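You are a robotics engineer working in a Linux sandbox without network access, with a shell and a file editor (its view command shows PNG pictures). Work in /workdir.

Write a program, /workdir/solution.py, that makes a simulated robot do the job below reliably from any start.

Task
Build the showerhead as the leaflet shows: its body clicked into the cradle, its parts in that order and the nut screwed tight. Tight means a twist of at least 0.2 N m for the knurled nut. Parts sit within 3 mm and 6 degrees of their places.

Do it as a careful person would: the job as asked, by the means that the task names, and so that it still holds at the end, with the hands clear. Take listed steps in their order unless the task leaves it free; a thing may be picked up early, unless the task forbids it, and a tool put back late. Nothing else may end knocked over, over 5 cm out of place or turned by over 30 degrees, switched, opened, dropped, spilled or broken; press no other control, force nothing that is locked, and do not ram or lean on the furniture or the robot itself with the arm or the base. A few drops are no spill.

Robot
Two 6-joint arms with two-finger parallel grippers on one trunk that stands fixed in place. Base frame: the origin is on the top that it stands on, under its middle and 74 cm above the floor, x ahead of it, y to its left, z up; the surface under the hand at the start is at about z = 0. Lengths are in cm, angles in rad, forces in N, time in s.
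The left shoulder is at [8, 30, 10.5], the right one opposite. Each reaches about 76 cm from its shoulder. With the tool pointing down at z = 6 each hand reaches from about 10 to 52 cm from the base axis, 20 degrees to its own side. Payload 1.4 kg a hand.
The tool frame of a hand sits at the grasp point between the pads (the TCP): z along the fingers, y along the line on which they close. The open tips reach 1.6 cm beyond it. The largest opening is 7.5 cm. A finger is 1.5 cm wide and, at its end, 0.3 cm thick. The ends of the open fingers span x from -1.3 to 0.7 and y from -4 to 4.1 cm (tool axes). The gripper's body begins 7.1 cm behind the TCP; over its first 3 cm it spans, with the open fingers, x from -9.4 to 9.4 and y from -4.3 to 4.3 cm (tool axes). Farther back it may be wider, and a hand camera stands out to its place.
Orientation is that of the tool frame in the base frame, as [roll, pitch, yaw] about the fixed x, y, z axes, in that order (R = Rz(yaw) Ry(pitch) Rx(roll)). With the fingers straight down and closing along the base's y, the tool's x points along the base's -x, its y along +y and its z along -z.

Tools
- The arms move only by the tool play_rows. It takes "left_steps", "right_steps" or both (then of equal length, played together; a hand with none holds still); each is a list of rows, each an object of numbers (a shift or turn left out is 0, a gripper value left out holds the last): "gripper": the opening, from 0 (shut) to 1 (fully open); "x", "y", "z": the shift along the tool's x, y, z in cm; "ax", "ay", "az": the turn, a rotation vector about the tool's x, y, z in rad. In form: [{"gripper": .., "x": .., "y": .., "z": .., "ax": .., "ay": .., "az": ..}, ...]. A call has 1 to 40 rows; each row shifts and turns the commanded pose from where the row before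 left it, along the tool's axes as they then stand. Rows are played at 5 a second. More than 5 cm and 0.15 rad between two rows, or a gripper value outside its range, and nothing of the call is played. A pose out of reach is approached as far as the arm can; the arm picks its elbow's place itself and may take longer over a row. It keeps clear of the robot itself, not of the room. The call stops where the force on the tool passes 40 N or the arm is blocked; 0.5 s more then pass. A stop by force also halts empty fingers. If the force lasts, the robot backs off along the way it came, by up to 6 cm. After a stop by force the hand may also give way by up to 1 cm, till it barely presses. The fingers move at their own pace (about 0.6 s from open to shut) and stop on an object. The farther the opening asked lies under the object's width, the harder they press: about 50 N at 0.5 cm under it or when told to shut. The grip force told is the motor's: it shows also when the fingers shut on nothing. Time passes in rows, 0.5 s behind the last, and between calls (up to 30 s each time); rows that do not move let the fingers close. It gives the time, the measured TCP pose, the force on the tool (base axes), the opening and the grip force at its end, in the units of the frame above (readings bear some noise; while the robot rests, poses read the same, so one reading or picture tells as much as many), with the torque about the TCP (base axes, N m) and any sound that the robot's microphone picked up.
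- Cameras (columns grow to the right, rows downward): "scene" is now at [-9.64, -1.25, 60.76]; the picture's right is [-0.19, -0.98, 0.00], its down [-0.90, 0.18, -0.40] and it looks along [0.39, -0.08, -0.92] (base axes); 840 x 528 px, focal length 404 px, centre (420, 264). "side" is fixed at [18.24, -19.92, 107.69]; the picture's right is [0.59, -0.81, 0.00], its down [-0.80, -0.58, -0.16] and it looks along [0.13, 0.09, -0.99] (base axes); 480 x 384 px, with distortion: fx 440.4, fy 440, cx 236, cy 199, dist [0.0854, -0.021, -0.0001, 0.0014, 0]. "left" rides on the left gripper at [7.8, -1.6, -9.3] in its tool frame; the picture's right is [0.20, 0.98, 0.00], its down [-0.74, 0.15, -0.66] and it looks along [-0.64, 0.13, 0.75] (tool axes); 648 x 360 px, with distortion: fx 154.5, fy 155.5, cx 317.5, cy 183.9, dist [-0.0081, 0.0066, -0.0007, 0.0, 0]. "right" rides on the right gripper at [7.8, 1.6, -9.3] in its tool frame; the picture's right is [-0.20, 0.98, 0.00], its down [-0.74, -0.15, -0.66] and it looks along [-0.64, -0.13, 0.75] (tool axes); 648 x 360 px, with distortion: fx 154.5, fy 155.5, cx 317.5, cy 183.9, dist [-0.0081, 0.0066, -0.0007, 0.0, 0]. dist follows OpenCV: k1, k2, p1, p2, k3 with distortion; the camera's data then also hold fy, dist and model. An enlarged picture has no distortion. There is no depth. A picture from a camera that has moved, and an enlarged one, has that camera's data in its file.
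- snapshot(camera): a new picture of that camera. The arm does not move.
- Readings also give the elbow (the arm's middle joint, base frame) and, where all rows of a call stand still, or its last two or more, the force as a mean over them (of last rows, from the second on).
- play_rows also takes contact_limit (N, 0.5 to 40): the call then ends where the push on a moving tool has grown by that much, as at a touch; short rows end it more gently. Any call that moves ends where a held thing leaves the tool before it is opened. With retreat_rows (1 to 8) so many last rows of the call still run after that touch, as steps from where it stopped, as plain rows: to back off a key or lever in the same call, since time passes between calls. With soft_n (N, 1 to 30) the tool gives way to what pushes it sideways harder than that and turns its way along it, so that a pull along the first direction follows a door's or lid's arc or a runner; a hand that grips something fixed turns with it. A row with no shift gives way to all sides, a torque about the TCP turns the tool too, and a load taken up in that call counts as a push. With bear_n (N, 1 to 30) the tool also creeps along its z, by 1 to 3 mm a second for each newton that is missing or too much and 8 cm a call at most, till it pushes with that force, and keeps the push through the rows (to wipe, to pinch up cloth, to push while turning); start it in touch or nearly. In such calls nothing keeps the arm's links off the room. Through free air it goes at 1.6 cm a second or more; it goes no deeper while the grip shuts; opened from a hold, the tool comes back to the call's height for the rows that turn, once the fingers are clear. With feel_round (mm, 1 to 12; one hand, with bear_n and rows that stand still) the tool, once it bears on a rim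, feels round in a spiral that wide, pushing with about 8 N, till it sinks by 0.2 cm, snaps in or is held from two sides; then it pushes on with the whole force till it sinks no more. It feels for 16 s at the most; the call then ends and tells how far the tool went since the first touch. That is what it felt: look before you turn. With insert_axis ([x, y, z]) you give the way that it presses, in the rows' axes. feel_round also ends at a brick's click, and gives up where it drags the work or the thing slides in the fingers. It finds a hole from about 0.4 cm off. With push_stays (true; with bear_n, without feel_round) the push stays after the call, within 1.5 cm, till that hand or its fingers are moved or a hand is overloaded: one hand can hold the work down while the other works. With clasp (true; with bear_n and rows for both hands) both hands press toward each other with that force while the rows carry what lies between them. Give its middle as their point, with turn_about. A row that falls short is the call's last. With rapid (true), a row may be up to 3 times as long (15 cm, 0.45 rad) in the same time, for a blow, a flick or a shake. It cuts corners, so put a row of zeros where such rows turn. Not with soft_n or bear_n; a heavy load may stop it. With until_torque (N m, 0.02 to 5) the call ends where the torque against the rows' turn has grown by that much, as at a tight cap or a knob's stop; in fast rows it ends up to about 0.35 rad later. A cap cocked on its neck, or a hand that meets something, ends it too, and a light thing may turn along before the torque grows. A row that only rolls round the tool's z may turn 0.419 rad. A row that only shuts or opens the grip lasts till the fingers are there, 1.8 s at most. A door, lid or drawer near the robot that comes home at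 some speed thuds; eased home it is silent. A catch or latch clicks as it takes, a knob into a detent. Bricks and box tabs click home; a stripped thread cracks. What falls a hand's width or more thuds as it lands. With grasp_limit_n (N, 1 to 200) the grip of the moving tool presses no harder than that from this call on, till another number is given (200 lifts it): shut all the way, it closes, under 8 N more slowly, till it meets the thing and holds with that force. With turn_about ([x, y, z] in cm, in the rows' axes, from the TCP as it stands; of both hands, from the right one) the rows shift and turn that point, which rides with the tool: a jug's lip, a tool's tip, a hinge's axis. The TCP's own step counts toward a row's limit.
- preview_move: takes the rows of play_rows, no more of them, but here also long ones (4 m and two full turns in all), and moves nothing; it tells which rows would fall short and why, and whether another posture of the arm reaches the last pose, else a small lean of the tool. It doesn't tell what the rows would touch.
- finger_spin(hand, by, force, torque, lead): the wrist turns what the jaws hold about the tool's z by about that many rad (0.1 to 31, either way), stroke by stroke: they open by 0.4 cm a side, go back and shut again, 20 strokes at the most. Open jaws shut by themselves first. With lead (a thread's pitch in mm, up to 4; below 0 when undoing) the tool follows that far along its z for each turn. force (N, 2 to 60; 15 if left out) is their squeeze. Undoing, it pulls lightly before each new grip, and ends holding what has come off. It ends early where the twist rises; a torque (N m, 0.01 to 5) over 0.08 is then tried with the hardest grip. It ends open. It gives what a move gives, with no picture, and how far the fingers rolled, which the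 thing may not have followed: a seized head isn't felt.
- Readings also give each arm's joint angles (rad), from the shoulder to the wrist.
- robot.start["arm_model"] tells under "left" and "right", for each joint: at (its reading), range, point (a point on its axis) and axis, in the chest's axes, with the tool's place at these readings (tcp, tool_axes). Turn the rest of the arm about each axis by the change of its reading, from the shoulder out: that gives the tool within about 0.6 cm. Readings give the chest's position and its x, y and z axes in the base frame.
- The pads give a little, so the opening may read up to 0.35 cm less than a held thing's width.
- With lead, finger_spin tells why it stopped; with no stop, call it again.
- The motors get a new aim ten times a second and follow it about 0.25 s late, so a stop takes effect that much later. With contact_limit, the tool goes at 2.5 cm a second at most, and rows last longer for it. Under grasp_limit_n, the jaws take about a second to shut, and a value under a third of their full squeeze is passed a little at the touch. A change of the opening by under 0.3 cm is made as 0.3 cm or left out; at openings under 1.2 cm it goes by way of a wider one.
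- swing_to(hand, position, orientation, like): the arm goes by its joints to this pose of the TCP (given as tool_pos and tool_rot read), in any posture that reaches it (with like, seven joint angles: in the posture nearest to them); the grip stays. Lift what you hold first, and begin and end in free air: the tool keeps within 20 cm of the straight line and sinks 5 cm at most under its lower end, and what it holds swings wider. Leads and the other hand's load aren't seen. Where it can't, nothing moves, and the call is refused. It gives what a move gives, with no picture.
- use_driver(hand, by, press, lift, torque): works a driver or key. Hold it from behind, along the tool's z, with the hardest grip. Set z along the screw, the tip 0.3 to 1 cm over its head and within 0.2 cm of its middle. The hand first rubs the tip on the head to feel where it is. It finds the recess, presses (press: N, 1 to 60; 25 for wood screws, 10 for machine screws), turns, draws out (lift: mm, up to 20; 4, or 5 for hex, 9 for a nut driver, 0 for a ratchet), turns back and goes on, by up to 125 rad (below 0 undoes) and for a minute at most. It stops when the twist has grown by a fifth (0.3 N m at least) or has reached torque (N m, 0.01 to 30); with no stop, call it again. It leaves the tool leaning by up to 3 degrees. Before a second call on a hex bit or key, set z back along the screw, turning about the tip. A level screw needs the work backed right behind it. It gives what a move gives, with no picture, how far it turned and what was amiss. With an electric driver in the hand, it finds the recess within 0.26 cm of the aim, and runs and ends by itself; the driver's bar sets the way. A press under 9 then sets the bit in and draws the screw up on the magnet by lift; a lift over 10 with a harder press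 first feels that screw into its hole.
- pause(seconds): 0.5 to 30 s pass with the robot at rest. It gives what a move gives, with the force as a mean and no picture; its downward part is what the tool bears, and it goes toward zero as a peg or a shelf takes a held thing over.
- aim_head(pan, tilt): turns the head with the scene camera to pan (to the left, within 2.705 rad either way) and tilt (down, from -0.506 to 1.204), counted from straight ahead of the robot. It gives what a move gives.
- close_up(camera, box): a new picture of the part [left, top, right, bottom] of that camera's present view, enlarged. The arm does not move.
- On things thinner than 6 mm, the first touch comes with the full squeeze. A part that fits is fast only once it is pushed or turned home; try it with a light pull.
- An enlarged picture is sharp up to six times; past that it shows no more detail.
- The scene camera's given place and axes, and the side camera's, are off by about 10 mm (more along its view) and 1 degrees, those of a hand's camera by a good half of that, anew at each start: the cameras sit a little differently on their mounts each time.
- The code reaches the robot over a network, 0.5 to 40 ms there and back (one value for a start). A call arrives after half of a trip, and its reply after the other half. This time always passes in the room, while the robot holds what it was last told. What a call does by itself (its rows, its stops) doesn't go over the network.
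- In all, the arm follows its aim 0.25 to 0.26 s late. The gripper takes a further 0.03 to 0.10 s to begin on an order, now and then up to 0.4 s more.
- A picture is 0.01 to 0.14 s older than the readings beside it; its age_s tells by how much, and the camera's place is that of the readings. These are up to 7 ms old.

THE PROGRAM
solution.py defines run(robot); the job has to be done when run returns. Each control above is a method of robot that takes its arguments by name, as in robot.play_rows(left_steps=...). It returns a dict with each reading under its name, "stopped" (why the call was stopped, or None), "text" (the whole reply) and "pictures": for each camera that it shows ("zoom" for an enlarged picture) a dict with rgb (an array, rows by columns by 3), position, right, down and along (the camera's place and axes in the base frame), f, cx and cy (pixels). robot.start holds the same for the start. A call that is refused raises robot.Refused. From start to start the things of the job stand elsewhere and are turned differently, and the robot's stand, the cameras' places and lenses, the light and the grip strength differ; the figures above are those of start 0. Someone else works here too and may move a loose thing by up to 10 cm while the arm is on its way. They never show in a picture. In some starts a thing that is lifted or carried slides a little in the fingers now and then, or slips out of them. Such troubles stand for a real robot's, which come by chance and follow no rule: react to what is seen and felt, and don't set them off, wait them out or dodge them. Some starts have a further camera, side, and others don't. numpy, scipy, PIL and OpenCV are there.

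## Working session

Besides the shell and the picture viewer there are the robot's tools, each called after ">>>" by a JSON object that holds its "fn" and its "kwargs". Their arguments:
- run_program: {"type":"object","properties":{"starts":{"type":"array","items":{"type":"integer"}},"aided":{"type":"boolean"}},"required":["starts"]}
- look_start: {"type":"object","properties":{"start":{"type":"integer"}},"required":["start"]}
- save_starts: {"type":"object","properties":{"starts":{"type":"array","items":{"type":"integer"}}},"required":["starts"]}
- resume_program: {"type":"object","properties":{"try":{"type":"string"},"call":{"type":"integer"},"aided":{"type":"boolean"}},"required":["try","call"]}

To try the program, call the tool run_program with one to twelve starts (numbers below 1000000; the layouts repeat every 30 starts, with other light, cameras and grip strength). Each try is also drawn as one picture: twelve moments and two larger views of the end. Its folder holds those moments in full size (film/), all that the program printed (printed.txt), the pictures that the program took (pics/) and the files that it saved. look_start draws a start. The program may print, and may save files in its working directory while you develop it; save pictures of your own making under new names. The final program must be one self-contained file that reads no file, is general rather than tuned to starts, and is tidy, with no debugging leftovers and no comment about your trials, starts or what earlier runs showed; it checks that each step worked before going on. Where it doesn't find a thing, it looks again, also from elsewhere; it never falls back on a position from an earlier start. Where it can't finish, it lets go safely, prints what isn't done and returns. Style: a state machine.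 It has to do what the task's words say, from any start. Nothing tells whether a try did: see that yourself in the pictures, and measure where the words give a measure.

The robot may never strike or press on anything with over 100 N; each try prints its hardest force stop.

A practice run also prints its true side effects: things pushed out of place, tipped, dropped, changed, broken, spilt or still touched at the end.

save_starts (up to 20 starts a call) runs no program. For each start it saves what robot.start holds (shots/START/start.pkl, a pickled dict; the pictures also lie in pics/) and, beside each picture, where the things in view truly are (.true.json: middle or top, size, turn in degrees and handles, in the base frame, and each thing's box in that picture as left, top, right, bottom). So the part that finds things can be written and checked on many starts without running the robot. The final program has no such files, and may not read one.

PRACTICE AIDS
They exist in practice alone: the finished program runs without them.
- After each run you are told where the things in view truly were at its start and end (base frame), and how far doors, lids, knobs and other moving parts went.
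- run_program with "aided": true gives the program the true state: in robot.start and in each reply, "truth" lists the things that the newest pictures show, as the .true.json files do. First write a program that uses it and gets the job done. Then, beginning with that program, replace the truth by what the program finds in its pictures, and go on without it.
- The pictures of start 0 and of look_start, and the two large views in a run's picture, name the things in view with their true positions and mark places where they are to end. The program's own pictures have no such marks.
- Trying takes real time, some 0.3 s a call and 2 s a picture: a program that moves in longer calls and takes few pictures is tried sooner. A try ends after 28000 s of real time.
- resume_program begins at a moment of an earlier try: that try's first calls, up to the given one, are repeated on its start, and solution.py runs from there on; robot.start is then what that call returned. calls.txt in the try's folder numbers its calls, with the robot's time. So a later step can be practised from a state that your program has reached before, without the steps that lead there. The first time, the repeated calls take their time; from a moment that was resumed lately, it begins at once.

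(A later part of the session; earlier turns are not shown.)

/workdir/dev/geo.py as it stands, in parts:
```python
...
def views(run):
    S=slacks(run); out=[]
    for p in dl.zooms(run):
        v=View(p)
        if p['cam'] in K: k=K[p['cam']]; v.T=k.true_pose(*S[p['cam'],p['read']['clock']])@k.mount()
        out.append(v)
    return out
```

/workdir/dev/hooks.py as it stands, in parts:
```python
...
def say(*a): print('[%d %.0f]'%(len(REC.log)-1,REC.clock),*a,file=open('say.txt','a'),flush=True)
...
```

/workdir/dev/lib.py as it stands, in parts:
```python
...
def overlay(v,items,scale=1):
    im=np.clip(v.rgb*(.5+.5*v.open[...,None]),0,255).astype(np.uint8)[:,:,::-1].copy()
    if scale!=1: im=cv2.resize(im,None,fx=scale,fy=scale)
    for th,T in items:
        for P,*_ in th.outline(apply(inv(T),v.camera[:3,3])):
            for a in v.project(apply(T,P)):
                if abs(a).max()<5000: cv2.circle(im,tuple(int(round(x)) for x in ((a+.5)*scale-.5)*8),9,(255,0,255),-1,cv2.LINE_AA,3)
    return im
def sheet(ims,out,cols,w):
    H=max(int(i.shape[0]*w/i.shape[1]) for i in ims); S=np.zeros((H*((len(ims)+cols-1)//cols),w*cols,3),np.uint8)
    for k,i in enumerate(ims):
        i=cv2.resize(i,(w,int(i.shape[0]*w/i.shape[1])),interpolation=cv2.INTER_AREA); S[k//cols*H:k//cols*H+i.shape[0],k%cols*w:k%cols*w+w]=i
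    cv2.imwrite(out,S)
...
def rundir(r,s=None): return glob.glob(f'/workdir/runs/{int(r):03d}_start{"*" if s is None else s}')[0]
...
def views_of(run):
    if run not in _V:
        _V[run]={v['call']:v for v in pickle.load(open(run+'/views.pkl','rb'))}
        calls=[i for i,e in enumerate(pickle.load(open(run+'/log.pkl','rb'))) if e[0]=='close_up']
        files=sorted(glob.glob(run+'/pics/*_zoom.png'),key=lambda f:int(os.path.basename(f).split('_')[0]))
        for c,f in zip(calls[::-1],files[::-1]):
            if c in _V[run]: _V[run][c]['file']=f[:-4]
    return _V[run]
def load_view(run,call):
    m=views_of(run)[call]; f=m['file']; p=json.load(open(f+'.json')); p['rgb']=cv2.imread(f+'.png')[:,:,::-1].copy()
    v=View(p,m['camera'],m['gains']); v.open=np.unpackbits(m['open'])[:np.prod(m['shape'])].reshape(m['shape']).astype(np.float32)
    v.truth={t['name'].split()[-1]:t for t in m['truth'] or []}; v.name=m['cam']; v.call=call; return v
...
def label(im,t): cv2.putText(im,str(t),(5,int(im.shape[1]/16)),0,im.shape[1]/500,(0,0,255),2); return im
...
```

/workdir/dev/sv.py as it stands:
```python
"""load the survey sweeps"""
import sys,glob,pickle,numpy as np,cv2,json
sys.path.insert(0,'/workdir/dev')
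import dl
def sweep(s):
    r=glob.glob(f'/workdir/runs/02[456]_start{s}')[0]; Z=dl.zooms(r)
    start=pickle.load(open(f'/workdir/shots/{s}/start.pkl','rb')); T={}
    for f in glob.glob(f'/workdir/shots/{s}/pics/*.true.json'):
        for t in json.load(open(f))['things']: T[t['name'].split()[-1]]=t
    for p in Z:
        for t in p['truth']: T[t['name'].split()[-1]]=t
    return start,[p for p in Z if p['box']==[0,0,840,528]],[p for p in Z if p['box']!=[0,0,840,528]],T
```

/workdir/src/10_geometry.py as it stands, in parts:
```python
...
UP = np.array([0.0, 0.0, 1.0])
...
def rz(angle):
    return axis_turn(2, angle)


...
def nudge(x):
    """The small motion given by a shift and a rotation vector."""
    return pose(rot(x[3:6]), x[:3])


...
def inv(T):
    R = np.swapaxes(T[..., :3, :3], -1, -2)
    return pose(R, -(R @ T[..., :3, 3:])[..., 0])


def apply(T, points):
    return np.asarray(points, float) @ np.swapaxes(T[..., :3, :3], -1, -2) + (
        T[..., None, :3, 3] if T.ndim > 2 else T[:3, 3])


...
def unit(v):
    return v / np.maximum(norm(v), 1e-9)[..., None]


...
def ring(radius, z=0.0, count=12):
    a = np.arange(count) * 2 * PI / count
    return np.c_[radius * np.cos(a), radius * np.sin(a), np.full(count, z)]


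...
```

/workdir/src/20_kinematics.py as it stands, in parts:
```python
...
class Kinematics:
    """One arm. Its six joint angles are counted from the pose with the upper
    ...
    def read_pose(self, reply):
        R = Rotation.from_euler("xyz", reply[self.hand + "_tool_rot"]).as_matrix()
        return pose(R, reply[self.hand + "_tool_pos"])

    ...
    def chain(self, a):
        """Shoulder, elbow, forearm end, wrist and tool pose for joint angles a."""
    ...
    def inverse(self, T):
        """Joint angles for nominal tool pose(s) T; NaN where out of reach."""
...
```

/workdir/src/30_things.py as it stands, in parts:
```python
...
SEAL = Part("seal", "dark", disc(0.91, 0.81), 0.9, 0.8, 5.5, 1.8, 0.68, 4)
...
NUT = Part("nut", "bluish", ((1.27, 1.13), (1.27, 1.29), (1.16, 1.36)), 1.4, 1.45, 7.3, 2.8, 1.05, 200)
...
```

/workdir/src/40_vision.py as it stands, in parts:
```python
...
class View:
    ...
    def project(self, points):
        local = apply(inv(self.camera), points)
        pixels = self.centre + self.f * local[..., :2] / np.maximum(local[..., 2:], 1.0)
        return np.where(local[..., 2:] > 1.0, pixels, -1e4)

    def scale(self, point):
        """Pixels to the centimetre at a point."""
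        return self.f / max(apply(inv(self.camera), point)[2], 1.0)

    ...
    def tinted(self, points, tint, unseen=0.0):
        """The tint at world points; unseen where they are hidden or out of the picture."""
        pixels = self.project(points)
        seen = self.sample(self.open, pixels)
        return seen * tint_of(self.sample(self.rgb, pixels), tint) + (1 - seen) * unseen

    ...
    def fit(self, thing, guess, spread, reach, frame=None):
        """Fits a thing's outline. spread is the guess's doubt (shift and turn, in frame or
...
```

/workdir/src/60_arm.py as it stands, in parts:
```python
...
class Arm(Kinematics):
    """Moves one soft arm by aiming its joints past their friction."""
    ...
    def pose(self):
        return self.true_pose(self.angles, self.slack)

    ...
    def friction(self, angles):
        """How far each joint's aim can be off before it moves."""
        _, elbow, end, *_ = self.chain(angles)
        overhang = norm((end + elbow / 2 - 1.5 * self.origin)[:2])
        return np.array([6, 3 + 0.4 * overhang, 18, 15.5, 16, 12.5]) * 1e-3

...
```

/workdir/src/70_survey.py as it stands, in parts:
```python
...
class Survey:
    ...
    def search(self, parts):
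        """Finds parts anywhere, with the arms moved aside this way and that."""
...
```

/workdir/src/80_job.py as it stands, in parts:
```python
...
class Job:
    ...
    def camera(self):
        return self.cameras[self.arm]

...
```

View /workdir/tmp/a.png

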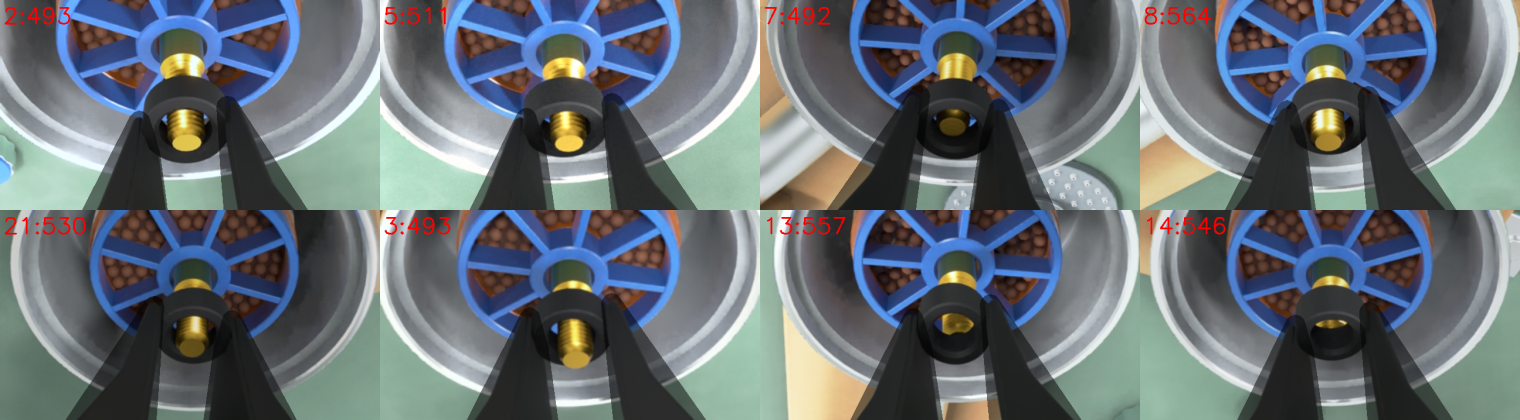

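```bash
cd /workdir/dev; cat > probe.py <<'E'
"""shift-only probe on held small parts, against the pose at the first grip"""
from lib import *
for run in sorted(sum((glob.glob(f'/workdir/runs/{int(r):03d}_*') for r in sys.argv[1:]),[])):
    if not os.path.exists(run+'/views.pkl'): continue
    for part in (SEAL,NUT):
        out=''; ref=None; last=-99
        for c,m in views_of(run).items():
            f=m.get('fits',[])
            if f and f[0][0]==part.name and f[0][6] is None: ref=None
            if not(f and f[0][0]==part.name and f[0][6] is not None and 'file' in m): continue
            v=load_view(run,c); pads=f[0][6]
            if ref is None: ref=inv(pads)@f[0][1]; out+=' |'
            guess=pads@ref; fit=v.fit(part,guess,(0.25,0.1,0,0,0,0),0.45,pads); d=apply(inv(pads),fit.pose[:3,3])-ref[:3,3]
            out+=' %+.2f,%+.2f(%.2f)'%(d[0],d[1],fit.share)
            if part is SEAL and 6.5<guess[2,3]<8.2:
                C=pickle.load(open(run+'/state_body.pkl','rb'))['places']['cradle']; eye=unit((v.camera[:3,3]-guess[:3,3])*(1,1,0))
                out+=' tip %.2f wall %.2f'%(v.tinted(apply(C,ring(.15,8.2)),'wood').mean(),v.tinted(guess[:3,3]+.85*eye+np.linspace(.25,.6,5)[:,None]*UP,'dark').mean())
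        if out: print(run[-10:].lstrip('/0'),part.name,out)
E
python probe.py 27 28 29
```

```text
28_start1 seal  | -0.00,-0.00(0.00) +0.07,+0.03(0.50) +0.07,+0.03(0.50) +0.07,+0.04(0.50) +0.07,+0.01(0.53) +0.06,-0.05(0.97) tip 1.00 wall 0.87
28_start1 nut  | -0.13,-0.04(0.79) -0.13,-0.05(0.86) -0.13,-0.04(0.89) -0.13,-0.04(0.78) -0.10,-0.02(0.69)
29_start13 seal  | -0.06,-0.02(0.88) -0.07,-0.02(0.88) -0.07,-0.04(0.93) -0.07,-0.01(0.88) -0.06,-0.02(0.88) +0.01,-0.03(0.51) tip 0.00 wall 1.00
29_start14 seal  | -0.02,-0.03(0.71) -0.03,-0.03(0.75) -0.03,-0.02(0.72) -0.03,-0.02(0.71) -0.02,-0.02(0.75) -0.03,+0.00(0.70) tip 0.00 wall 1.00
29_start2 seal  | +0.08,+0.02(0.64) +0.08,+0.00(0.62) +0.08,-0.00(0.65) +0.08,+0.02(0.62) +0.08,+0.02(0.66) +0.10,+0.05(0.58) tip 1.00 wall 0.98
29_start2 nut  | -0.10,+0.03(0.79) -0.10,+0.03(0.84) -0.11,+0.03(0.75) +0.07,+0.03(0.39) +0.07,+0.04(0.46)
29_start21 seal  | -0.02,+0.05(0.79) -0.02,+0.05(0.76) -0.02,+0.06(0.73) -0.02,+0.05(0.78) -0.02,+0.08(0.77) -0.02,+0.09(0.88) tip 1.00 wall 1.00
29_start21 nut  | -0.21,+0.09(0.77) -0.21,+0.09(0.79) -0.21,+0.08(0.81) -0.21,+0.08(0.75) -0.21,+0.08(0.76)
29_start3 seal  | -0.08,-0.03(0.83) -0.08,-0.03(0.77) -0.08,-0.04(0.81) -0.08,-0.02(0.77) -0.08,-0.04(0.80) -0.08,-0.08(0.72) tip 1.00 wall 1.00
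29_start3 nut  | -0.07,-0.04(0.67) -0.07,-0.08(0.75) -0.09,+0.01(0.71) -0.08,+0.00(0.62) -0.09,+0.01(0.65)
29_start5 seal  | +0.03,-0.07(0.70) +0.04,-0.07(0.70) +0.04,-0.06(0.70) +0.05,-0.04(0.68) +0.04,-0.07(0.68) +0.06,-0.12(0.73) tip 1.00 wall 1.00
29_start5 nut  | -0.04,-0.11(0.83) -0.03,-0.11(0.87) -0.04,-0.10(0.88) +0.05,-0.08(0.52) +0.05,-0.08(0.54)
29_start7 seal  | -0.11,-0.02(0.78) -0.11,-0.02(0.73) -0.11,-0.09(0.66) -0.12,-0.02(0.73) -0.10,+0.01(0.76) -0.14,-0.03(0.54) tip 1.00 wall 1.00
29_start7 nut  | -0.21,-0.05(0.80) -0.20,-0.04(0.79) -0.20,-0.05(0.84) -0.19,-0.04(0.83) -0.12,-0.02(0.47)
29_start8 seal  | -0.02,+0.01(0.79) -0.03,+0.00(0.85) -0.03,+0.01(0.84) -0.02,-0.01(0.79) -0.02,-0.01(0.82) -0.02,-0.03(0.97) tip 1.00 wall 1.00
29_start8 nut  | -0.25,-0.01(0.73) -0.25,+0.00(0.76) -0.22,+0.00(0.63) -0.22,-0.01(0.58) -0.21,-0.01(0.50)
```

```bash
cd /workdir/dev; cat > /tmp/q.py <<'E'
import sys; sys.path.insert(0,'/workdir/dev')
from lib import *
ims=[]
for s in (2,5,8):
    run=rundir(29,s); L=[]
    for c,m in views_of(run).items():
        f=m.get('fits',[])
        if f and f[0][0]=='nut' and m['cam']!='scene': L.append((c,f))
    ref=None
    for c,f in [L[1],L[2],L[4],L[5]]:
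        v=load_view(run,c)
        if f[0][6] is None: fit=v.fit(NUT,f[0][1],(.5,.5,.15,.005,.005,0),.7)
        else:
            pads=f[0][6]; ref=inv(pads)@f[0][1] if ref is None else ref
            fit=v.fit(NUT,pads@ref,(0.25,0.1,0,0,0,0),0.45,pads)
        im=overlay(v,[(NUT,fit.pose)],1.5); p=(v.project(fit.pose[:3,3]+1.2*UP)*1.5).astype(int); h=int(v.scale(fit.pose[:3,3])*1.5*2.1); ims.append(label(im[max(p[1]-h,0):p[1]+h,max(p[0]-h,0):p[0]+h].copy(),f'{s}:{c} {fit.share:.2f}'))
sheet(ims,'/workdir/tmp/a.png',4,370)
E
rm -f ../tmp/a.png; python /tmp/q.py
```

```text
(no output)
```

View /workdir/tmp/a.png

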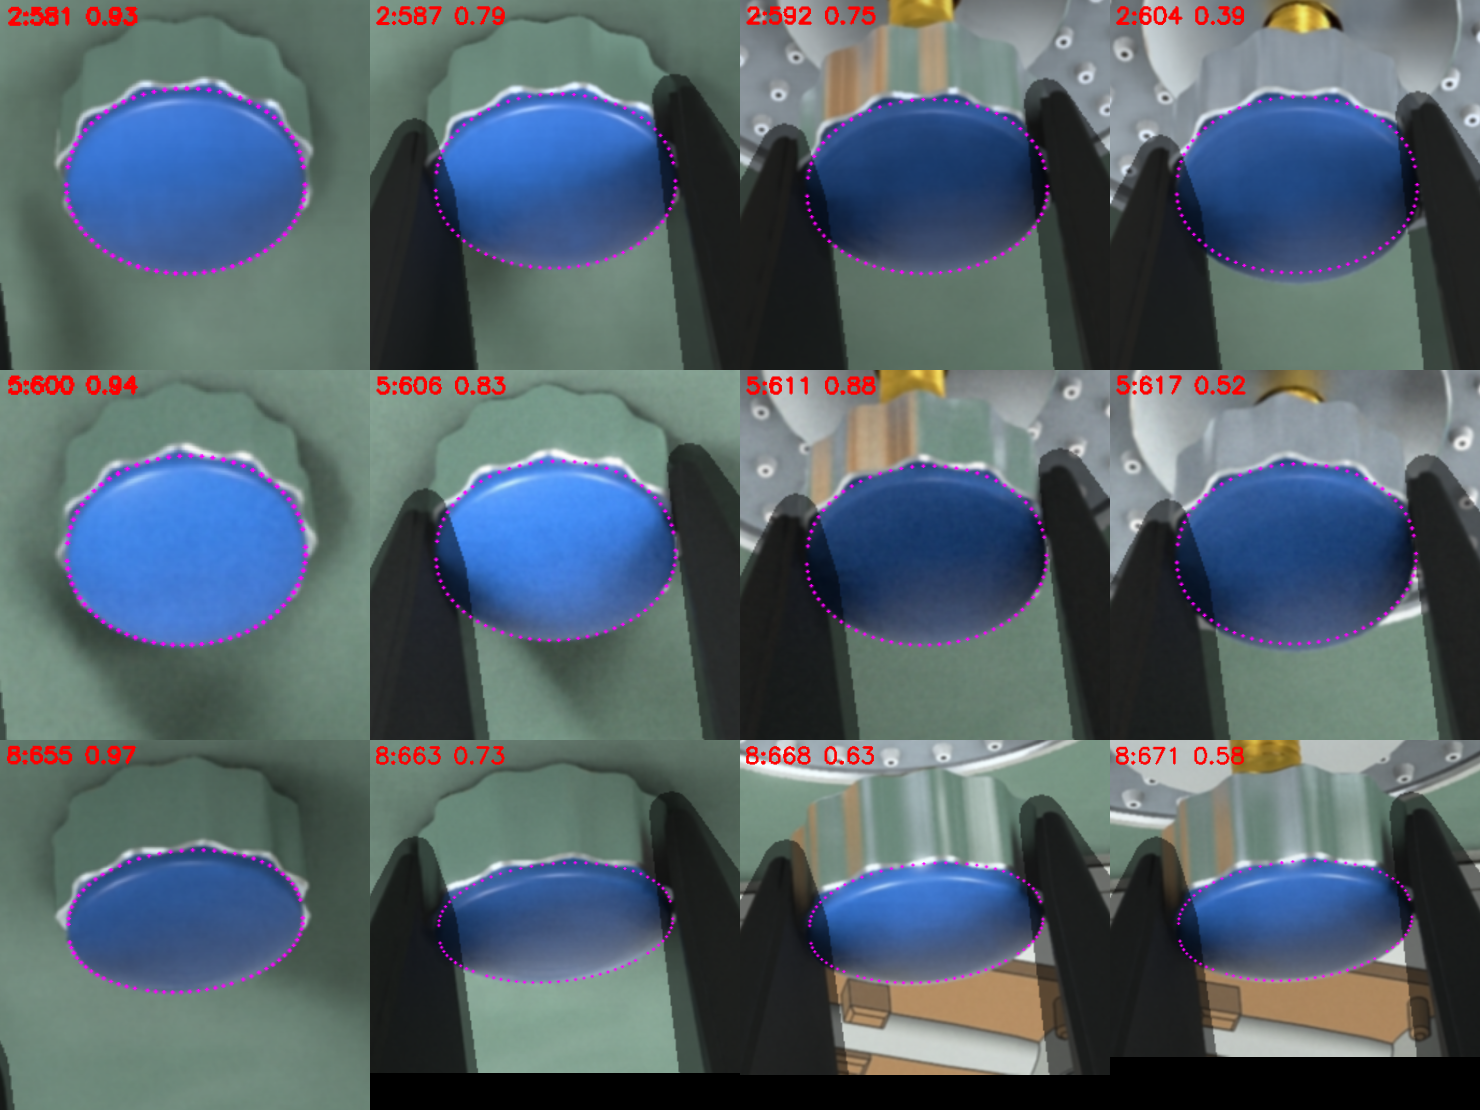

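```bash
cd /workdir; for s in 2 5 8; do grep -A28 "== PICK nut" runs/029_start$s/say.txt | grep -E "grip|SETBACK|examine|==|settle" | cut -c1-150 | sed "s/^/$s /"; done
```

```text
2 [572 686] == PICK nut
2 [576 691]   examine right nut 0.88 [ 45.02 -15.49   0.03] err [0.22 0.11 0.03]
2 [581 696]   examine right nut 0.81 [ 45.1  -15.53   0.01] err [0.3  0.07 0.01]
2 [587 702]   grip [0.81 0.85 0.84 0.92] w 2.64 in tool [0.28 0.04 2.15] lean 2.9 [ 45.17 -15.54   0.04] err [0.37 0.06 0.04]
2 [589 704]   grip [0.88 0.93 0.91 0.91] w 2.64 in tool [0.28 0.04 2.15] lean 0.5 [ 45.05 -15.58   4.1 ] err [0.15 0.02 0.1 ] tilt 3
2 [589 704] == THREAD nut
2 [592 708]   grip [0.49 0.53 0.46 0.42] w 2.64 in tool [0.27 0.05 2.15] lean 0.6 [ 31.1  -12.08   9.84] err [0.1  0.02 0.14] tilt 4
2 [603 720]   settle left [0.07 0.03 0.13] 0.010
2 [604 720]   grip [0.73 0.74 0.8  0.76] w 2.62 in tool [0.28 0.03 2.15] lean 4.1 [ 31.37 -11.85   8.61] err [0.17 0.05 0.01] tilt 2
2 [611 725]   grip [0.73 0.8  0.73 0.81] w 2.62 in tool [0.28 0.06 2.16] lean 0.2 [ 31.2  -11.84   8.46] err [ 0.1  -0.04  0.06] tilt 3
2 [621 740] == SCREW nut
2 [802 1055]   settle left [-0.16  0.05 -0.08] 0.010
5 [591 713] == PICK nut
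5 [595 718]   examine right nut 0.79 [ 36.74 -36.62   0.08] err [ 0.24 -0.12  0.08]
5 [600 723]   examine right nut 0.73 [ 36.67 -36.66   0.08] err [ 0.17 -0.16  0.08]
5 [606 729]   grip [0.81 0.86 0.84 0.88] w 2.67 in tool [ 0.29 -0.09  2.17] lean 2.6 [ 36.73 -36.75   0.1 ] err [ 0.23 -0.15  0.1 ]
5 [608 732]   grip [0.9  0.87 0.87 0.87] w 2.67 in tool [ 0.29 -0.1   2.18] lean 0.1 [ 36.63 -36.72   4.  ] err [ 0.13 -0.12  0.2 ] tilt 3
5 [608 732] == THREAD nut
5 [611 737]   grip [0.55 0.52 0.57 0.42] w 2.67 in tool [ 0.28 -0.11  2.18] lean 0.7 [ 30.85 -12.15   9.91] err [-0.05 -0.15  0.11] tilt 3
5 [617 742]   grip [0.71 0.78 0.78 0.77] w 2.64 in tool [ 0.26 -0.11  2.19] lean 2.8 [ 31.11 -12.     8.57] err [ 0.01 -0.1   0.07] tilt 1
5 [625 749]   grip [0.78 0.74 0.76 0.72] w 2.64 in tool [ 0.25 -0.11  2.19] lean 1.1 [ 30.99 -11.97   8.51] err [-0.01 -0.17  0.11] tilt 2
5 [639 768] == SCREW nut
5 [658 801]   settle left [ 0.   -0.04 -0.12] 0.010
5 [750 979]   settle left [0.1  0.07 0.1 ] 0.005
5 [774 1014]   settle left [-0.09  0.09  0.02] 0.003
8 [647 747] == PICK nut
8 [651 752]   examine right nut 0.75 [ 58.98 -29.82   0.03] err [ 0.18 -0.12  0.03]
8 [655 756]   examine right nut 0.68 [ 58.81 -29.91   0.07] err [ 0.01 -0.21  0.07]
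8 [660 762]   settle left [-0.01 -0.   -0.25] 0.002
8 [663 764]   grip [0.47 0.47 0.44 0.35] w 2.64 in tool [ 0.56 -0.01  1.97] lean 0.3 [ 58.82 -29.94   0.07] err [ 0.12 -0.24  0.07]
8 [665 766]   grip [0.45 0.47 0.46 0.36] w 2.64 in tool [ 0.55 -0.01  1.97] lean 1.5 [ 58.59 -29.96   3.23] err [ 0.09 -0.26  0.13] tilt 1
8 [665 766] == THREAD nut
8 [668 770]   grip [0.47 0.63 0.55 0.42] w 2.64 in tool [ 0.67 -0.02  1.96] lean 3.8 [ 37.38 -15.32   9.94] err [-0.02 -0.22 -0.16]
8 [671 772]   grip [0.55 0.61 0.54 0.41] w 2.64 in tool [ 0.68 -0.01  1.96] lean 0.8 [ 37.53 -14.94   8.54] err [ 0.03 -0.24 -0.16] tilt 3
8 [674 773]   grip [0.57 0.6  0.63 0.38] w 2.64 in tool [ 0.68 -0.01  1.95] lean 0.9 [ 37.53 -14.98   8.52] err [ 0.03 -0.28 -0.18] tilt 3
8 [684 788] == SCREW nut
8 [727 867]   settle left [-0.    0.04  0.11] 0.008
8 [771 954]   settle left [-0.06  0.1  -0.08] 0.012
8 [783 978]   settle left [-0.09  0.02 -0.04] 0.009
```

```bash
cd /workdir; python - <<'E'
import pickle,numpy as np
for s,a,b in ((2,591,622),(5,610,626)):
    L=pickle.load(open(f'runs/029_start{s}/log.pkl','rb'))
    for i in range(a,b):
        n,k,e=L[i]; t=[x for x in e.get('truth') or [] if 'nut' in x['name'] or 'plate' in x['name']]
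        print(s,i,n,e.get('right_tool_pos'),e.get('right_force'),e.get('right_gripper_width'),[(x['centre'],x['foot_top_z'],x.get('tilt')) for x in t] if n=='close_up' else '',[l for l in e['text'].split('\n') if 'heard' in l])
E
```

```text
2 591 play_rows [31.0, -11.78, 11.93] [5.4, 2.0, 2.7] 2.64  []
2 592 close_up None None None [([30.9, -12.0, 6.5], [5.7, 7.3], 0), ([31.0, -12.1, 10.6], [9.7, 11.4], 4)] []
2 593 close_up None None None [([30.9, -12.0, 6.5], [5.7, 7.3], 0), ([31.0, -12.0, 10.6], [9.7, 11.4], 4)] []
2 594 play_rows [31.08, -11.82, 10.82] [4.9, 2.7, 1.9] 2.64  []
2 595 play_rows [31.08, -11.77, 10.67] [-4.4, -4.4, -2.7] 2.64  []
2 596 play_rows [31.15, -11.65, 10.47] [-5.1, -5.6, -1.7] 2.64  []
2 597 play_rows [31.07, -11.61, 10.08] [6.8, 3.0, 1.6] 2.62  []
2 598 play_rows [31.14, -11.6, 10.76] [-0.4, -0.7, -2.9] 2.62  []
2 599 play_rows [31.24, -11.68, 10.72] [-2.1, -1.6, 0.2] 2.62  []
2 600 play_rows [31.26, -11.7, 10.7] [-1.5, -0.4, 1.1] 2.62  []
2 601 play_rows [31.32, -11.65, 10.27] [-4.2, -3.1, -1.2] 2.62  []
2 602 play_rows [31.32, -11.67, 10.43] [4.4, 4.0, 0.8] 2.62  []
2 603 play_rows [31.32, -11.71, 10.74] [4.0, 5.1, 0.9] 2.62  []
2 604 close_up None None None [([30.9, -12.0, 6.5], [5.7, 7.3], 0), ([31.2, -11.9, 9.4], [8.6, 10.2], 2)] []
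2 605 close_up None None None [([30.9, -12.0, 6.5], [5.7, 7.3], 0), ([31.2, -11.9, 9.4], [8.6, 10.2], 2)] []
2 606 play_rows [31.44, -11.7, 10.6] [-4.8, -5.1, -2.5] 2.62  []
2 607 play_rows [31.21, -11.44, 10.59] [4.6, 2.4, 1.6] 2.62  []
2 608 play_rows [31.07, -11.5, 10.49] [4.8, 2.3, 2.8] 2.62  []
2 609 play_rows [31.11, -11.5, 10.5] [-0.8, -1.9, -1.6] 2.62  []
2 610 play_rows [31.14, -11.47, 10.56] [-3.0, -1.4, -2.9] 2.62  []
2 611 close_up None None None [([30.9, -12.0, 6.5], [5.7, 7.3], 0), ([31.1, -11.8, 9.2], [8.4, 10.0], 3)] []
2 612 close_up None None None [([30.9, -12.0, 6.5], [5.7, 7.3], 0), ([31.1, -11.8, 9.2], [8.4, 10.0], 3)] []
2 613 play_rows [31.22, -11.58, 10.56] [3.0, 3.3, 1.6] 2.62  []
2 614 play_rows [31.23, -11.59, 10.55] [5.8, 3.5, 2.7] 2.62  []
2 615 play_rows [31.22, -11.6, 10.55] [3.4, 3.2, 0.7] 2.62  []
2 616 play_rows [31.21, -11.63, 10.56] [1.6, 2.5, -0.5] 2.62  []
2 617 play_rows [31.13, -11.66, 9.99] [0.3, 0.3, 4.9] 2.62  []
2 618 play_rows [31.25, -11.97, 10.03] [4.5, 3.5, 5.0] 2.59  []
2 619 play_rows [31.21, -11.93, 10.03] [0.3, 0.4, 1.0] 2.59  []
2 620 play_rows [31.21, -11.9, 10.04] [-0.7, -0.1, 0.8] 4.01  []
2 621 play_rows [31.21, -11.93, 11.63] [-2.6, -1.7, -3.7] 4.01  []
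5 610 play_rows [31.0, -12.41, 12.04] [5.4, 4.0, 2.9] 2.67  []
5 611 close_up None None None [([31.0, -12.1, 6.5], [5.7, 7.3], 0), ([30.9, -12.0, 10.6], [9.8, 11.4], 3)] []
5 612 close_up None None None [([31.0, -12.1, 6.5], [5.7, 7.3], 0), ([30.8, -12.0, 10.6], [9.8, 11.4], 3)] []
5 613 play_rows [31.04, -12.4, 11.12] [3.9, 3.0, 2.2] 2.67  []
5 614 play_rows [31.1, -12.39, 10.6] [-4.8, -3.4, -2.4] 2.67  []
5 615 play_rows [31.2, -12.48, 10.2] [6.0, 5.0, 2.4] 2.64  []
5 616 play_rows [31.28, -12.37, 10.69] [-0.9, 0.2, -3.6] 2.64  []
5 617 close_up None None None [([31.0, -12.1, 6.5], [5.7, 7.3], 0), ([31.1, -11.9, 9.2], [8.5, 10.0], 1)] []
5 618 close_up None None None [([31.0, -12.1, 6.5], [5.7, 7.3], 0), ([31.1, -11.9, 9.2], [8.5, 10.0], 1)] []
5 619 play_rows [31.17, -12.39, 10.59] [-4.0, -3.8, -3.1] 2.64  []
5 620 play_rows [31.16, -12.29, 10.64] [0.1, -1.3, -3.6] 2.64  []
5 621 play_rows [31.25, -12.08, 10.82] [-1.8, -1.7, -3.6] 2.64  []
5 622 play_rows [31.07, -12.36, 10.54] [4.1, 2.5, 1.7] 2.64  []
5 623 play_rows [31.15, -12.29, 10.63] [-1.0, -1.0, -3.3] 2.64  []
5 624 play_rows [31.22, -12.29, 10.69] [-1.0, -0.9, -2.3] 2.64  []
5 625 close_up None None None [([31.0, -12.1, 6.5], [5.7, 7.3], 0), ([31.0, -11.8, 9.2], [8.4, 9.9], 2)] []
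```

```bash
cd /workdir/dev; cat > fric.py <<'E'
"""aims against reached joint angles, from the logs"""
from lib import *
def steps(run):
    L=pickle.load(open(run+'/log.pkl','rb')); st=L[0][2]; out=[]
    K={h:Kinematics(h,st) for h in('left','right')}; cmd={h:K[h].read_pose(st) for h in K}; ang={h:K[h].inverse(cmd[h]) for h in K}
    for i,(n,k,e) in enumerate(L):
        if 'left_tool_pos' not in e: continue
        for h in K:
            if n=='swing_to' and k['hand']==h: cmd[h]=pose(Rotation.from_euler('xyz',k['orientation']).as_matrix(),k['position'])
            rows=k.get(h+'_steps'); a=K[h].inverse(K[h].read_pose(e))
            if rows:
                a0=K[h].inverse(cmd[h])
                for r in rows: cmd[h]=cmd[h]@nudge(np.array([r.get(q,0) for q in('x','y','z','ax','ay','az')]))
                out.append(dict(i=i,h=h,rows=len(rows),moving=sum('x' in r for r in rows),aim0=a0,aim=K[h].inverse(cmd[h]),before=ang[h],after=a,K=K[h],F=e[h+'_force'],w=e[h+'_gripper_width']))
            ang[h]=a
    return out
if __name__=='__main__':
    np.set_printoptions(precision=0)
    for s in steps(rundir(sys.argv[1],sys.argv[2])):
        if int(sys.argv[3])<=s['i']<=int(sys.argv[4]): print(s['i'],s['moving'],'ask',((s['aim']-s['before'])*1e3).round().astype(int),'moved',((s['after']-s['before'])*1e3).round(1).tolist(),'lag',((s['aim']-s['after'])*1e3).round().astype(int),'model',(Arm.friction(s['K'],s['after'])*1e3)[1].round())
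E
python fric.py 29 2 594 616; python fric.py 29 5 613 624
```

```text
594 3 ask [  6 -10  53 -60 -17 -10] moved [0.4, 0.6, 43.3, -45.8, -5.7, -0.5] lag [  6 -11   9 -14 -11 -10] model 18.0
595 1 ask [  9  27 -21  -8  -8  -6] moved [0.7, 6.7, -1.9, 0.9, 1.3, 0.5] lag [  9  21 -19  -9  -9  -7] model 18.0
596 1 ask [ 12  28 -25  -8  -8  -6] moved [1.5, 10.4, -4.5, -0.5, 0.3, -0.4] lag [ 11  18 -20  -7  -8  -6] model 18.0
597 1 ask [ 12 -31  29 -29  -8  -6] moved [3.6, -4.3, 20.5, -20.0, -1.9, 0.3] lag [  9 -27   8  -9  -6  -6] model 18.0
598 1 ask [  3 -43 -22  -7  -6  -6] moved [-2.1, -21.3, -2.6, 0.2, 1.7, -0.6] lag [  5 -22 -20  -8  -8  -6] model 18.0
599 1 ask [-7 23 -9 -8 -8 -6] moved [-3.1, 2.8, -1.7, 0.5, -1.6, 0.2] lag [-3 20 -7 -8 -6 -6] model 18.0
600 1 ask [-3 24 -7 -8 -6 -6] moved [-0.8, 0.2, 0.6, -0.7, 0.1, 0.8] lag [-2 23 -8 -7 -6 -7] model 18.0
601 1 ask [-2 26 -8 -7 -6 -6] moved [-0.8, 14.3, 0.2, -3.4, 1.4, -0.9] lag [-2 12 -8 -4 -8 -5] model 18.0
602 1 ask [ -2 -36  13  -4  -8  -5] moved [-0.3, -5.9, 0.5, -0.0, -0.3, 0.2] lag [ -1 -30  12  -4  -8  -6] model 18.0
603 1 ask [ -1 -39  16  -4  -8  -6] moved [-0.5, -10.7, 0.2, 0.7, -0.9, 0.2] lag [ -1 -28  15  -5  -7  -6] model 18.0
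606 1 ask [ 16  82 -87  87 -28 -19] moved [7.3, 69.8, -74.9, 74.4, -19.6, -7.8] lag [  9  13 -12  12  -9 -11] model 19.0
607 1 ask [ 20 -17  17   8  -8  -6] moved [10.1, -0.6, 1.2, 0.0, 1.9, -0.0] lag [ 10 -16  16   8 -10  -6] model 19.0
608 1 ask [ 11 -17  18   8  -8  -6] moved [1.0, -0.5, 5.3, 0.5, 0.3, -0.9] lag [ 10 -16  12   7  -8  -5] model 19.0
609 1 ask [  3 -10 -15   7  -8  -5] moved [-0.1, -1.2, 0.8, -2.2, -1.3, 0.1] lag [  3  -8 -15   9  -7  -5] model 19.0
610 1 ask [  3  -8 -18   8  -7  -5] moved [0.1, 1.5, -4.4, 2.8, -0.0, -0.1] lag [  3 -10 -14   5  -7  -5] model 19.0
613 1 ask [ -8 -17  14   5  -6  -4] moved [-4.4, -0.0, 0.0, -0.0, -0.0, -0.6] lag [ -4 -17  14   5  -6  -4] model 19.0
614 1 ask [ -5 -19   9   5  -6  -4] moved [-0.7, -1.7, 2.3, -2.5, 0.6, 0.7] lag [ -4 -17   7   7  -7  -4] model 19.0
615 1 ask [ -5 -19   6   8  -7  -4] moved [0.7, 1.0, -1.0, 1.6, -1.6, -0.7] lag [ -6 -20   7   6  -5  -4] model 19.0
616 1 ask [ -7 -22   7   6  -5  -4] moved [-0.5, -1.0, 1.0, 0.1, 0.0, 0.5] lag [ -7 -21   6   6  -5  -4] model 19.0
613 3 ask [-11 -18  56 -63  17 -16] moved [-3.9, 2.8, 32.9, -35.3, 4.8, -6.0] lag [ -7 -21  23 -28  12 -10] model 18.0
614 1 ask [ -9  35 -20  -8   8  -6] moved [0.2, 19.3, -1.4, -0.4, -1.7, 1.1] lag [ -9  15 -19  -7  10  -7] model 18.0
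615 1 ask [-12 -38  38 -42   8  -6] moved [-4.1, -12.0, 29.1, -32.0, -0.1, 0.9] lag [ -8 -26   9 -10   8  -7] model 18.0
616 1 ask [ -3 -40 -22  -8   8  -6] moved [0.9, -14.8, -3.2, -2.0, 0.5, -1.3] lag [ -4 -25 -19  -6   8  -5] model 18.0
619 1 ask [ 15  60 -68  68 -29 -18] moved [10.5, 44.3, -45.1, 51.8, -17.7, -4.8] lag [  5  16 -23  16 -11 -13] model 19.0
620 1 ask [  9 -16 -26   8  -8  -6] moved [2.2, -2.7, 0.7, -2.7, 1.6, 1.8] lag [  7 -13 -27  10 -10  -8] model 19.0
621 1 ask [  9  -9 -30   8  -8  -6] moved [3.0, 0.8, -9.2, 1.5, 1.3, -0.0] lag [  6 -10 -20   6  -9  -6] model 19.0
622 1 ask [-7 -9 20  6 -8 -6] moved [-3.4, 0.1, 12.8, -0.6, -1.0, -1.5] lag [-3 -9  7  7 -7 -5] model 19.0
623 1 ask [ -5 -14 -26   7  -7  -5] moved [0.7, 0.7, -4.9, 0.8, -0.9, -0.7] lag [ -5 -15 -22   6  -6  -4] model 19.0
624 1 ask [ -7 -16 -24   6  -6  -4] moved [-1.5, 0.3, -3.1, 0.9, 0.7, 1.5] lag [ -5 -16 -21   5  -7  -6] model 19.0
```

```bash
cd /workdir/dev; cat > fric2.py <<'E'
from fric import *
D=[]
for run in sorted(glob.glob('/workdir/runs/029_*')+glob.glob('/workdir/runs/028_*')):
    for s in steps(run):
        if s['moving']==1 and s['rows']==3 and np.isfinite(s['aim']).all():
            sh,el,end,wr,T=s['K'].chain(s['after']); u=rz(s['after'][0])[:,0]
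            D.append((run[-11:]+s['h'],s['aim']-s['after'],s['after']-s['before'],s['aim']-s['before'],np.array([(p-sh)@u for p in(el,end,wr,T[:3,3])]),s['after'],s['w']))
pickle.dump(D,open('/tmp/fr.pkl','wb'))
np.set_printoptions(precision=1)
names=sorted({d[0] for d in D})
for j in range(6):
    d=[x for x in D if abs(x[2][j])>.004 and x[2][j]*x[3][j]>0]
    lag=np.array([x[1][j] for x in d])*1e3; sg=np.sign([x[2][j] for x in d]); mv=np.array([x[2][j] for x in d])*1e3; P=np.array([x[4] for x in d])
    g=(P[:,1]+P[:,0]/2) if j==1 else P[:,1]-P[:,0] if j==2 else P[:,3]-P[:,1] if j==3 else P[:,1]
    ok=abs(lag-sg*np.median(abs(lag)))<25
    def fit(X,t):
        c=np.linalg.lstsq(X[ok],lag[ok],rcond=None)[0]; print('  ',t,'res %.1f'%(lag-X@c)[ok].std(),np.round(c,2).tolist() if len(c)<8 else ''); return c
    print('joint',j+1,len(d),'g %.0f±%.0f'%(g.mean(),g.std()))
    fit(np.c_[sg],'sym'); fit(np.c_[sg,sg*0+1],'bias'); fit(np.c_[sg,sg*0+1,sg*g,g],'grav'); fit(np.c_[sg,sg*0+1,sg*g,g,np.clip(mv,-20,20)],'grav+move')
    G=np.array([[x[0]==n for n in names] for x in d],float); n=G.sum(0)>15
    c=fit(np.c_[G*sg[:,None],G,sg*g,g],'per start'); print('    fr',(c[:len(names)]+c[-2]*g.mean())[n],'bias',(c[len(names):-2]+c[-1]*g.mean())[n],c[-2:].round(2).tolist())
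E
python fric2.py
```

```text
joint 1 304 g 33±7
   sym res 3.2 [5.02]
   bias res 3.2 [4.94, 0.58]
   grav res 3.1 [3.75, -0.52, 0.04, 0.03]
   grav+move res 3.1 [2.75, -0.47, 0.04, 0.03, 0.15]
   per start res 2.6 
    fr [5.3 5.8 6.2 5.1 5.5 4.9 3.3 6.2 3.4] bias [ 0.5 -0.  -1.3 -1.5  2.7  1.6  0.4  0.2 -0.2] [0.05, -0.01]
joint 2 665 g 37±11
   sym res 6.8 [21.68]
   bias res 6.8 [21.22, -2.95]
   grav res 5.3 [7.13, -2.38, 0.38, -0.02]
   grav+move res 5.3 [8.49, -2.22, 0.37, -0.02, -0.08]
   per start res 4.8 
    fr [20.2 21.  21.2 21.8 21.2 19.2 21.2 20.4 20.8 21.9 22.2 22.6] bias [-1.7 -4.6 -2.8 -2.  -3.6  0.6 -5.5 -1.7 -6.3 -4.5 -2.5 -2.7] [0.4, -0.03]
joint 3 689 g 25±1
   sym res 6.4 [13.9]
   bias res 6.4 [14.48, -3.18]
   grav res 6.4 [12.61, 6.38, 0.08, -0.39]
   grav+move res 6.4 [13.14, 6.04, 0.08, -0.37, -0.05]
   per start res 6.0 
    fr [13.8 13.6 20.6 14.5 14.7 15.9 11.1 15.1 13.3 16.2 15.1 13.6 16.1] bias [-4.2 -2.6 -1.5 -3.  -0.4 -4.7 -4.  -2.6 -5.7 -3.4 -0.9 -2.7 -4.2] [-0.05, -0.26]
joint 4 351 g 1±3
   sym res 8.1 [11.85]
   bias res 8.0 [10.7, -1.62]
   grav res 8.0 [10.74, -1.5, -0.03, -0.09]
   grav+move res 7.3 [4.01, -0.63, 0.02, -0.06, 0.56]
   per start res 7.4 
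    fr [ 6.3  7.5  8.1 11.3  9.5 11.5  9.6  7.4  8.5 14.4 10. ] bias [-4.8 -8.  -9.5 -0.9  2.9 -5.8  1.5 -1.8 -6.1  1.5 -1. ] [-0.47, -0.61]
joint 5 101 g 32±8
   sym res 5.8 [11.66]
   bias res 5.8 [11.56, -1.41]
   grav res 5.8 [10.29, -1.07, 0.04, -0.01]
   grav+move res 5.8 [10.76, -0.84, 0.05, -0.02, -0.08]
   per start res 4.0 
    fr [9.6] bias [-0.7] [0.09, 0.04]
joint 6 61 g 34±5
   sym res 5.2 [10.03]
   bias res 5.2 [9.49, 1.96]
   grav res 5.2 [2.62, 6.89, 0.2, -0.14]
   grav+move res 5.2 [3.59, 6.73, 0.19, -0.14, -0.12]
   per start res 3.0 
    fr [] bias [] [0.7, -0.32]
```

```bash
cd /workdir; python - <<'E'
import re,glob
top=dict(body=1.2,strainer=2.7,filter=3.7,cartridge=4.7,rotor=5.5,seal=6.3,plate=7.3)
for f in sorted(glob.glob('runs/029_*/say.txt')):
    out='';cur=None;tw=[]
    for l in open(f):
        m=re.search(r'== (PRESS|SEAT) (\w+)',l)
        if m: cur=m[2]; out+=' '+cur[:3]+':'
        m=re.search(r'bear (\d+) h ([\d.]+)',l)
        if m and cur: out+='%s/%+.2f '%(m[1],float(m[2])-top[cur])
        m=re.search(r'turn ([\d.]+) twist ([-\d.]+)',l)
        if m: tw.append((float(m[1]),float(m[2])))
    if out: print(f[9:-8],out[:520],'\n    twist',' '.join('%.0f:%.2f'%t for t in tw[:9]),'...',' '.join('%.1f:%.2f'%t for t in tw[-5:]))
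E
```

```text
start13  bod:4/+0.04 8/-0.05 12/-0.12 16/-0.17 20/-0.49  str:4/+0.10 8/+0.01  fil:4/+2.37 8/+2.28 12/+1.65 12/+1.11 12/+0.45 12/-0.01  car:4/+0.02  rot:4/+0.10  
    twist  ... 
start14  bod:4/+0.06 8/+0.01 12/-0.10 16/-0.21  str:4/+0.04  fil:4/+1.74 8/+1.57 12/+0.79 12/+0.04  car:4/+0.10 8/-0.02  rot:4/+0.02  sea:4/-0.49  
    twist  ... 
start2  bod:4/+0.12 8/+0.06 12/+0.02 16/-0.01 20/-0.15  str:4/+0.11 8/+0.06  fil:4/+1.60 8/+1.15 8/+0.81 8/+0.47 8/+0.25 8/+0.08  car:4/+0.15 8/+0.11 12/+0.05  rot:4/+0.08  sea:4/+0.71 8/+0.65 12/+0.56 16/+0.02  pla:4/+0.06  
    twist 6:0.15 9:0.09 12:0.12 27:0.12 30:0.09 33:0.11 36:0.11 38:0.30 38:0.37 ... 33.1:0.11 36.2:0.11 37.9:0.30 38.0:0.37 38.1:0.46
start21  bod:4/+0.08 8/+0.05 12/-0.04 16/-0.09 20/-0.34  str:4/+0.07  fil:4/+2.91 8/+2.70 8/+2.69 12/+2.64 16/+2.57  fil:4/+2.55 8/+2.49 12/+2.40 16/+2.03 16/+1.92  fil:4/+1.81 8/+1.78 12/+1.66 16/+0.92 16/+0.09  car:4/+0.08  rot:4/+0.06  sea:4/+0.42 8/+0.36 12/+0.09  pla:4/+0.19 8/-0.04  
    twist 9:0.11 12:0.08 21:0.10 24:0.10 27:0.12 30:0.07 33:0.10 36:0.09 38:0.26 ... 36.2:0.09 37.7:0.26 37.8:0.31 37.9:0.41 38.0:0.53
start3  bod:4/+0.03 8/-0.02 12/-0.06 16/-0.09 20/-0.31  str:4/+0.03  fil:4/+2.30 8/+2.27 12/+1.56 12/+1.00 12/+0.37 12/-0.01  car:4/+0.10  rot:4/+0.08  sea:4/+0.55 8/+0.49 12/-0.06  pla:4/+0.00  
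    twist  ... 
start5  bod:4/+0.09 8/+0.06 12/+0.01 16/-0.10  str:4/+0.04  fil:4/-0.01  car:4/+0.05  rot:4/+0.21 4/+0.20 8/+0.09  sea:4/+0.60 8/+0.53 12/+0.47 16/+0.10 16/-0.03  pla:4/-0.01  
    twist 6:0.07 9:0.09 12:0.09 27:0.11 30:0.10 33:0.09 36:0.10 38:0.36 38:0.42 ... 33.1:0.09 36.2:0.10 37.9:0.36 38.0:0.42 38.1:0.52
start7  bod:4/+0.15 8/+0.09 12/+0.04 16/-0.10  str:4/-0.12  fil:4/+0.89 8/+0.62 8/+0.59 12/-0.25  car:4/-0.12  rot:4/-0.14  sea:4/+0.22 4/+0.21 8/-0.03  pla:4/+0.29 8/+0.00  
    twist 6:0.15 9:0.13 12:0.16 27:0.12 30:0.12 33:0.15 36:0.15 38:0.24 38:0.32 ... 36.2:0.15 37.7:0.24 37.8:0.32 37.9:0.39 38.0:0.47
start8  bod: bod: bod:4/+0.09 8/+0.02 12/-0.02 16/-0.15  str:4/+0.04  fil:4/+1.26 4/+1.22 8/+0.38 8/+0.05  car:4/+0.11 8/+0.05  rot:4/+0.02  sea:4/+0.66 8/+0.63 12/+0.56 16/-0.02  pla:4/-0.02  
    twist 6:0.06 9:0.11 12:0.12 27:0.10 30:0.08 33:0.09 36:0.10 38:0.43 38:0.50 ... 30.1:0.08 33.1:0.09 36.2:0.10 37.9:0.43 38.0:0.50
```

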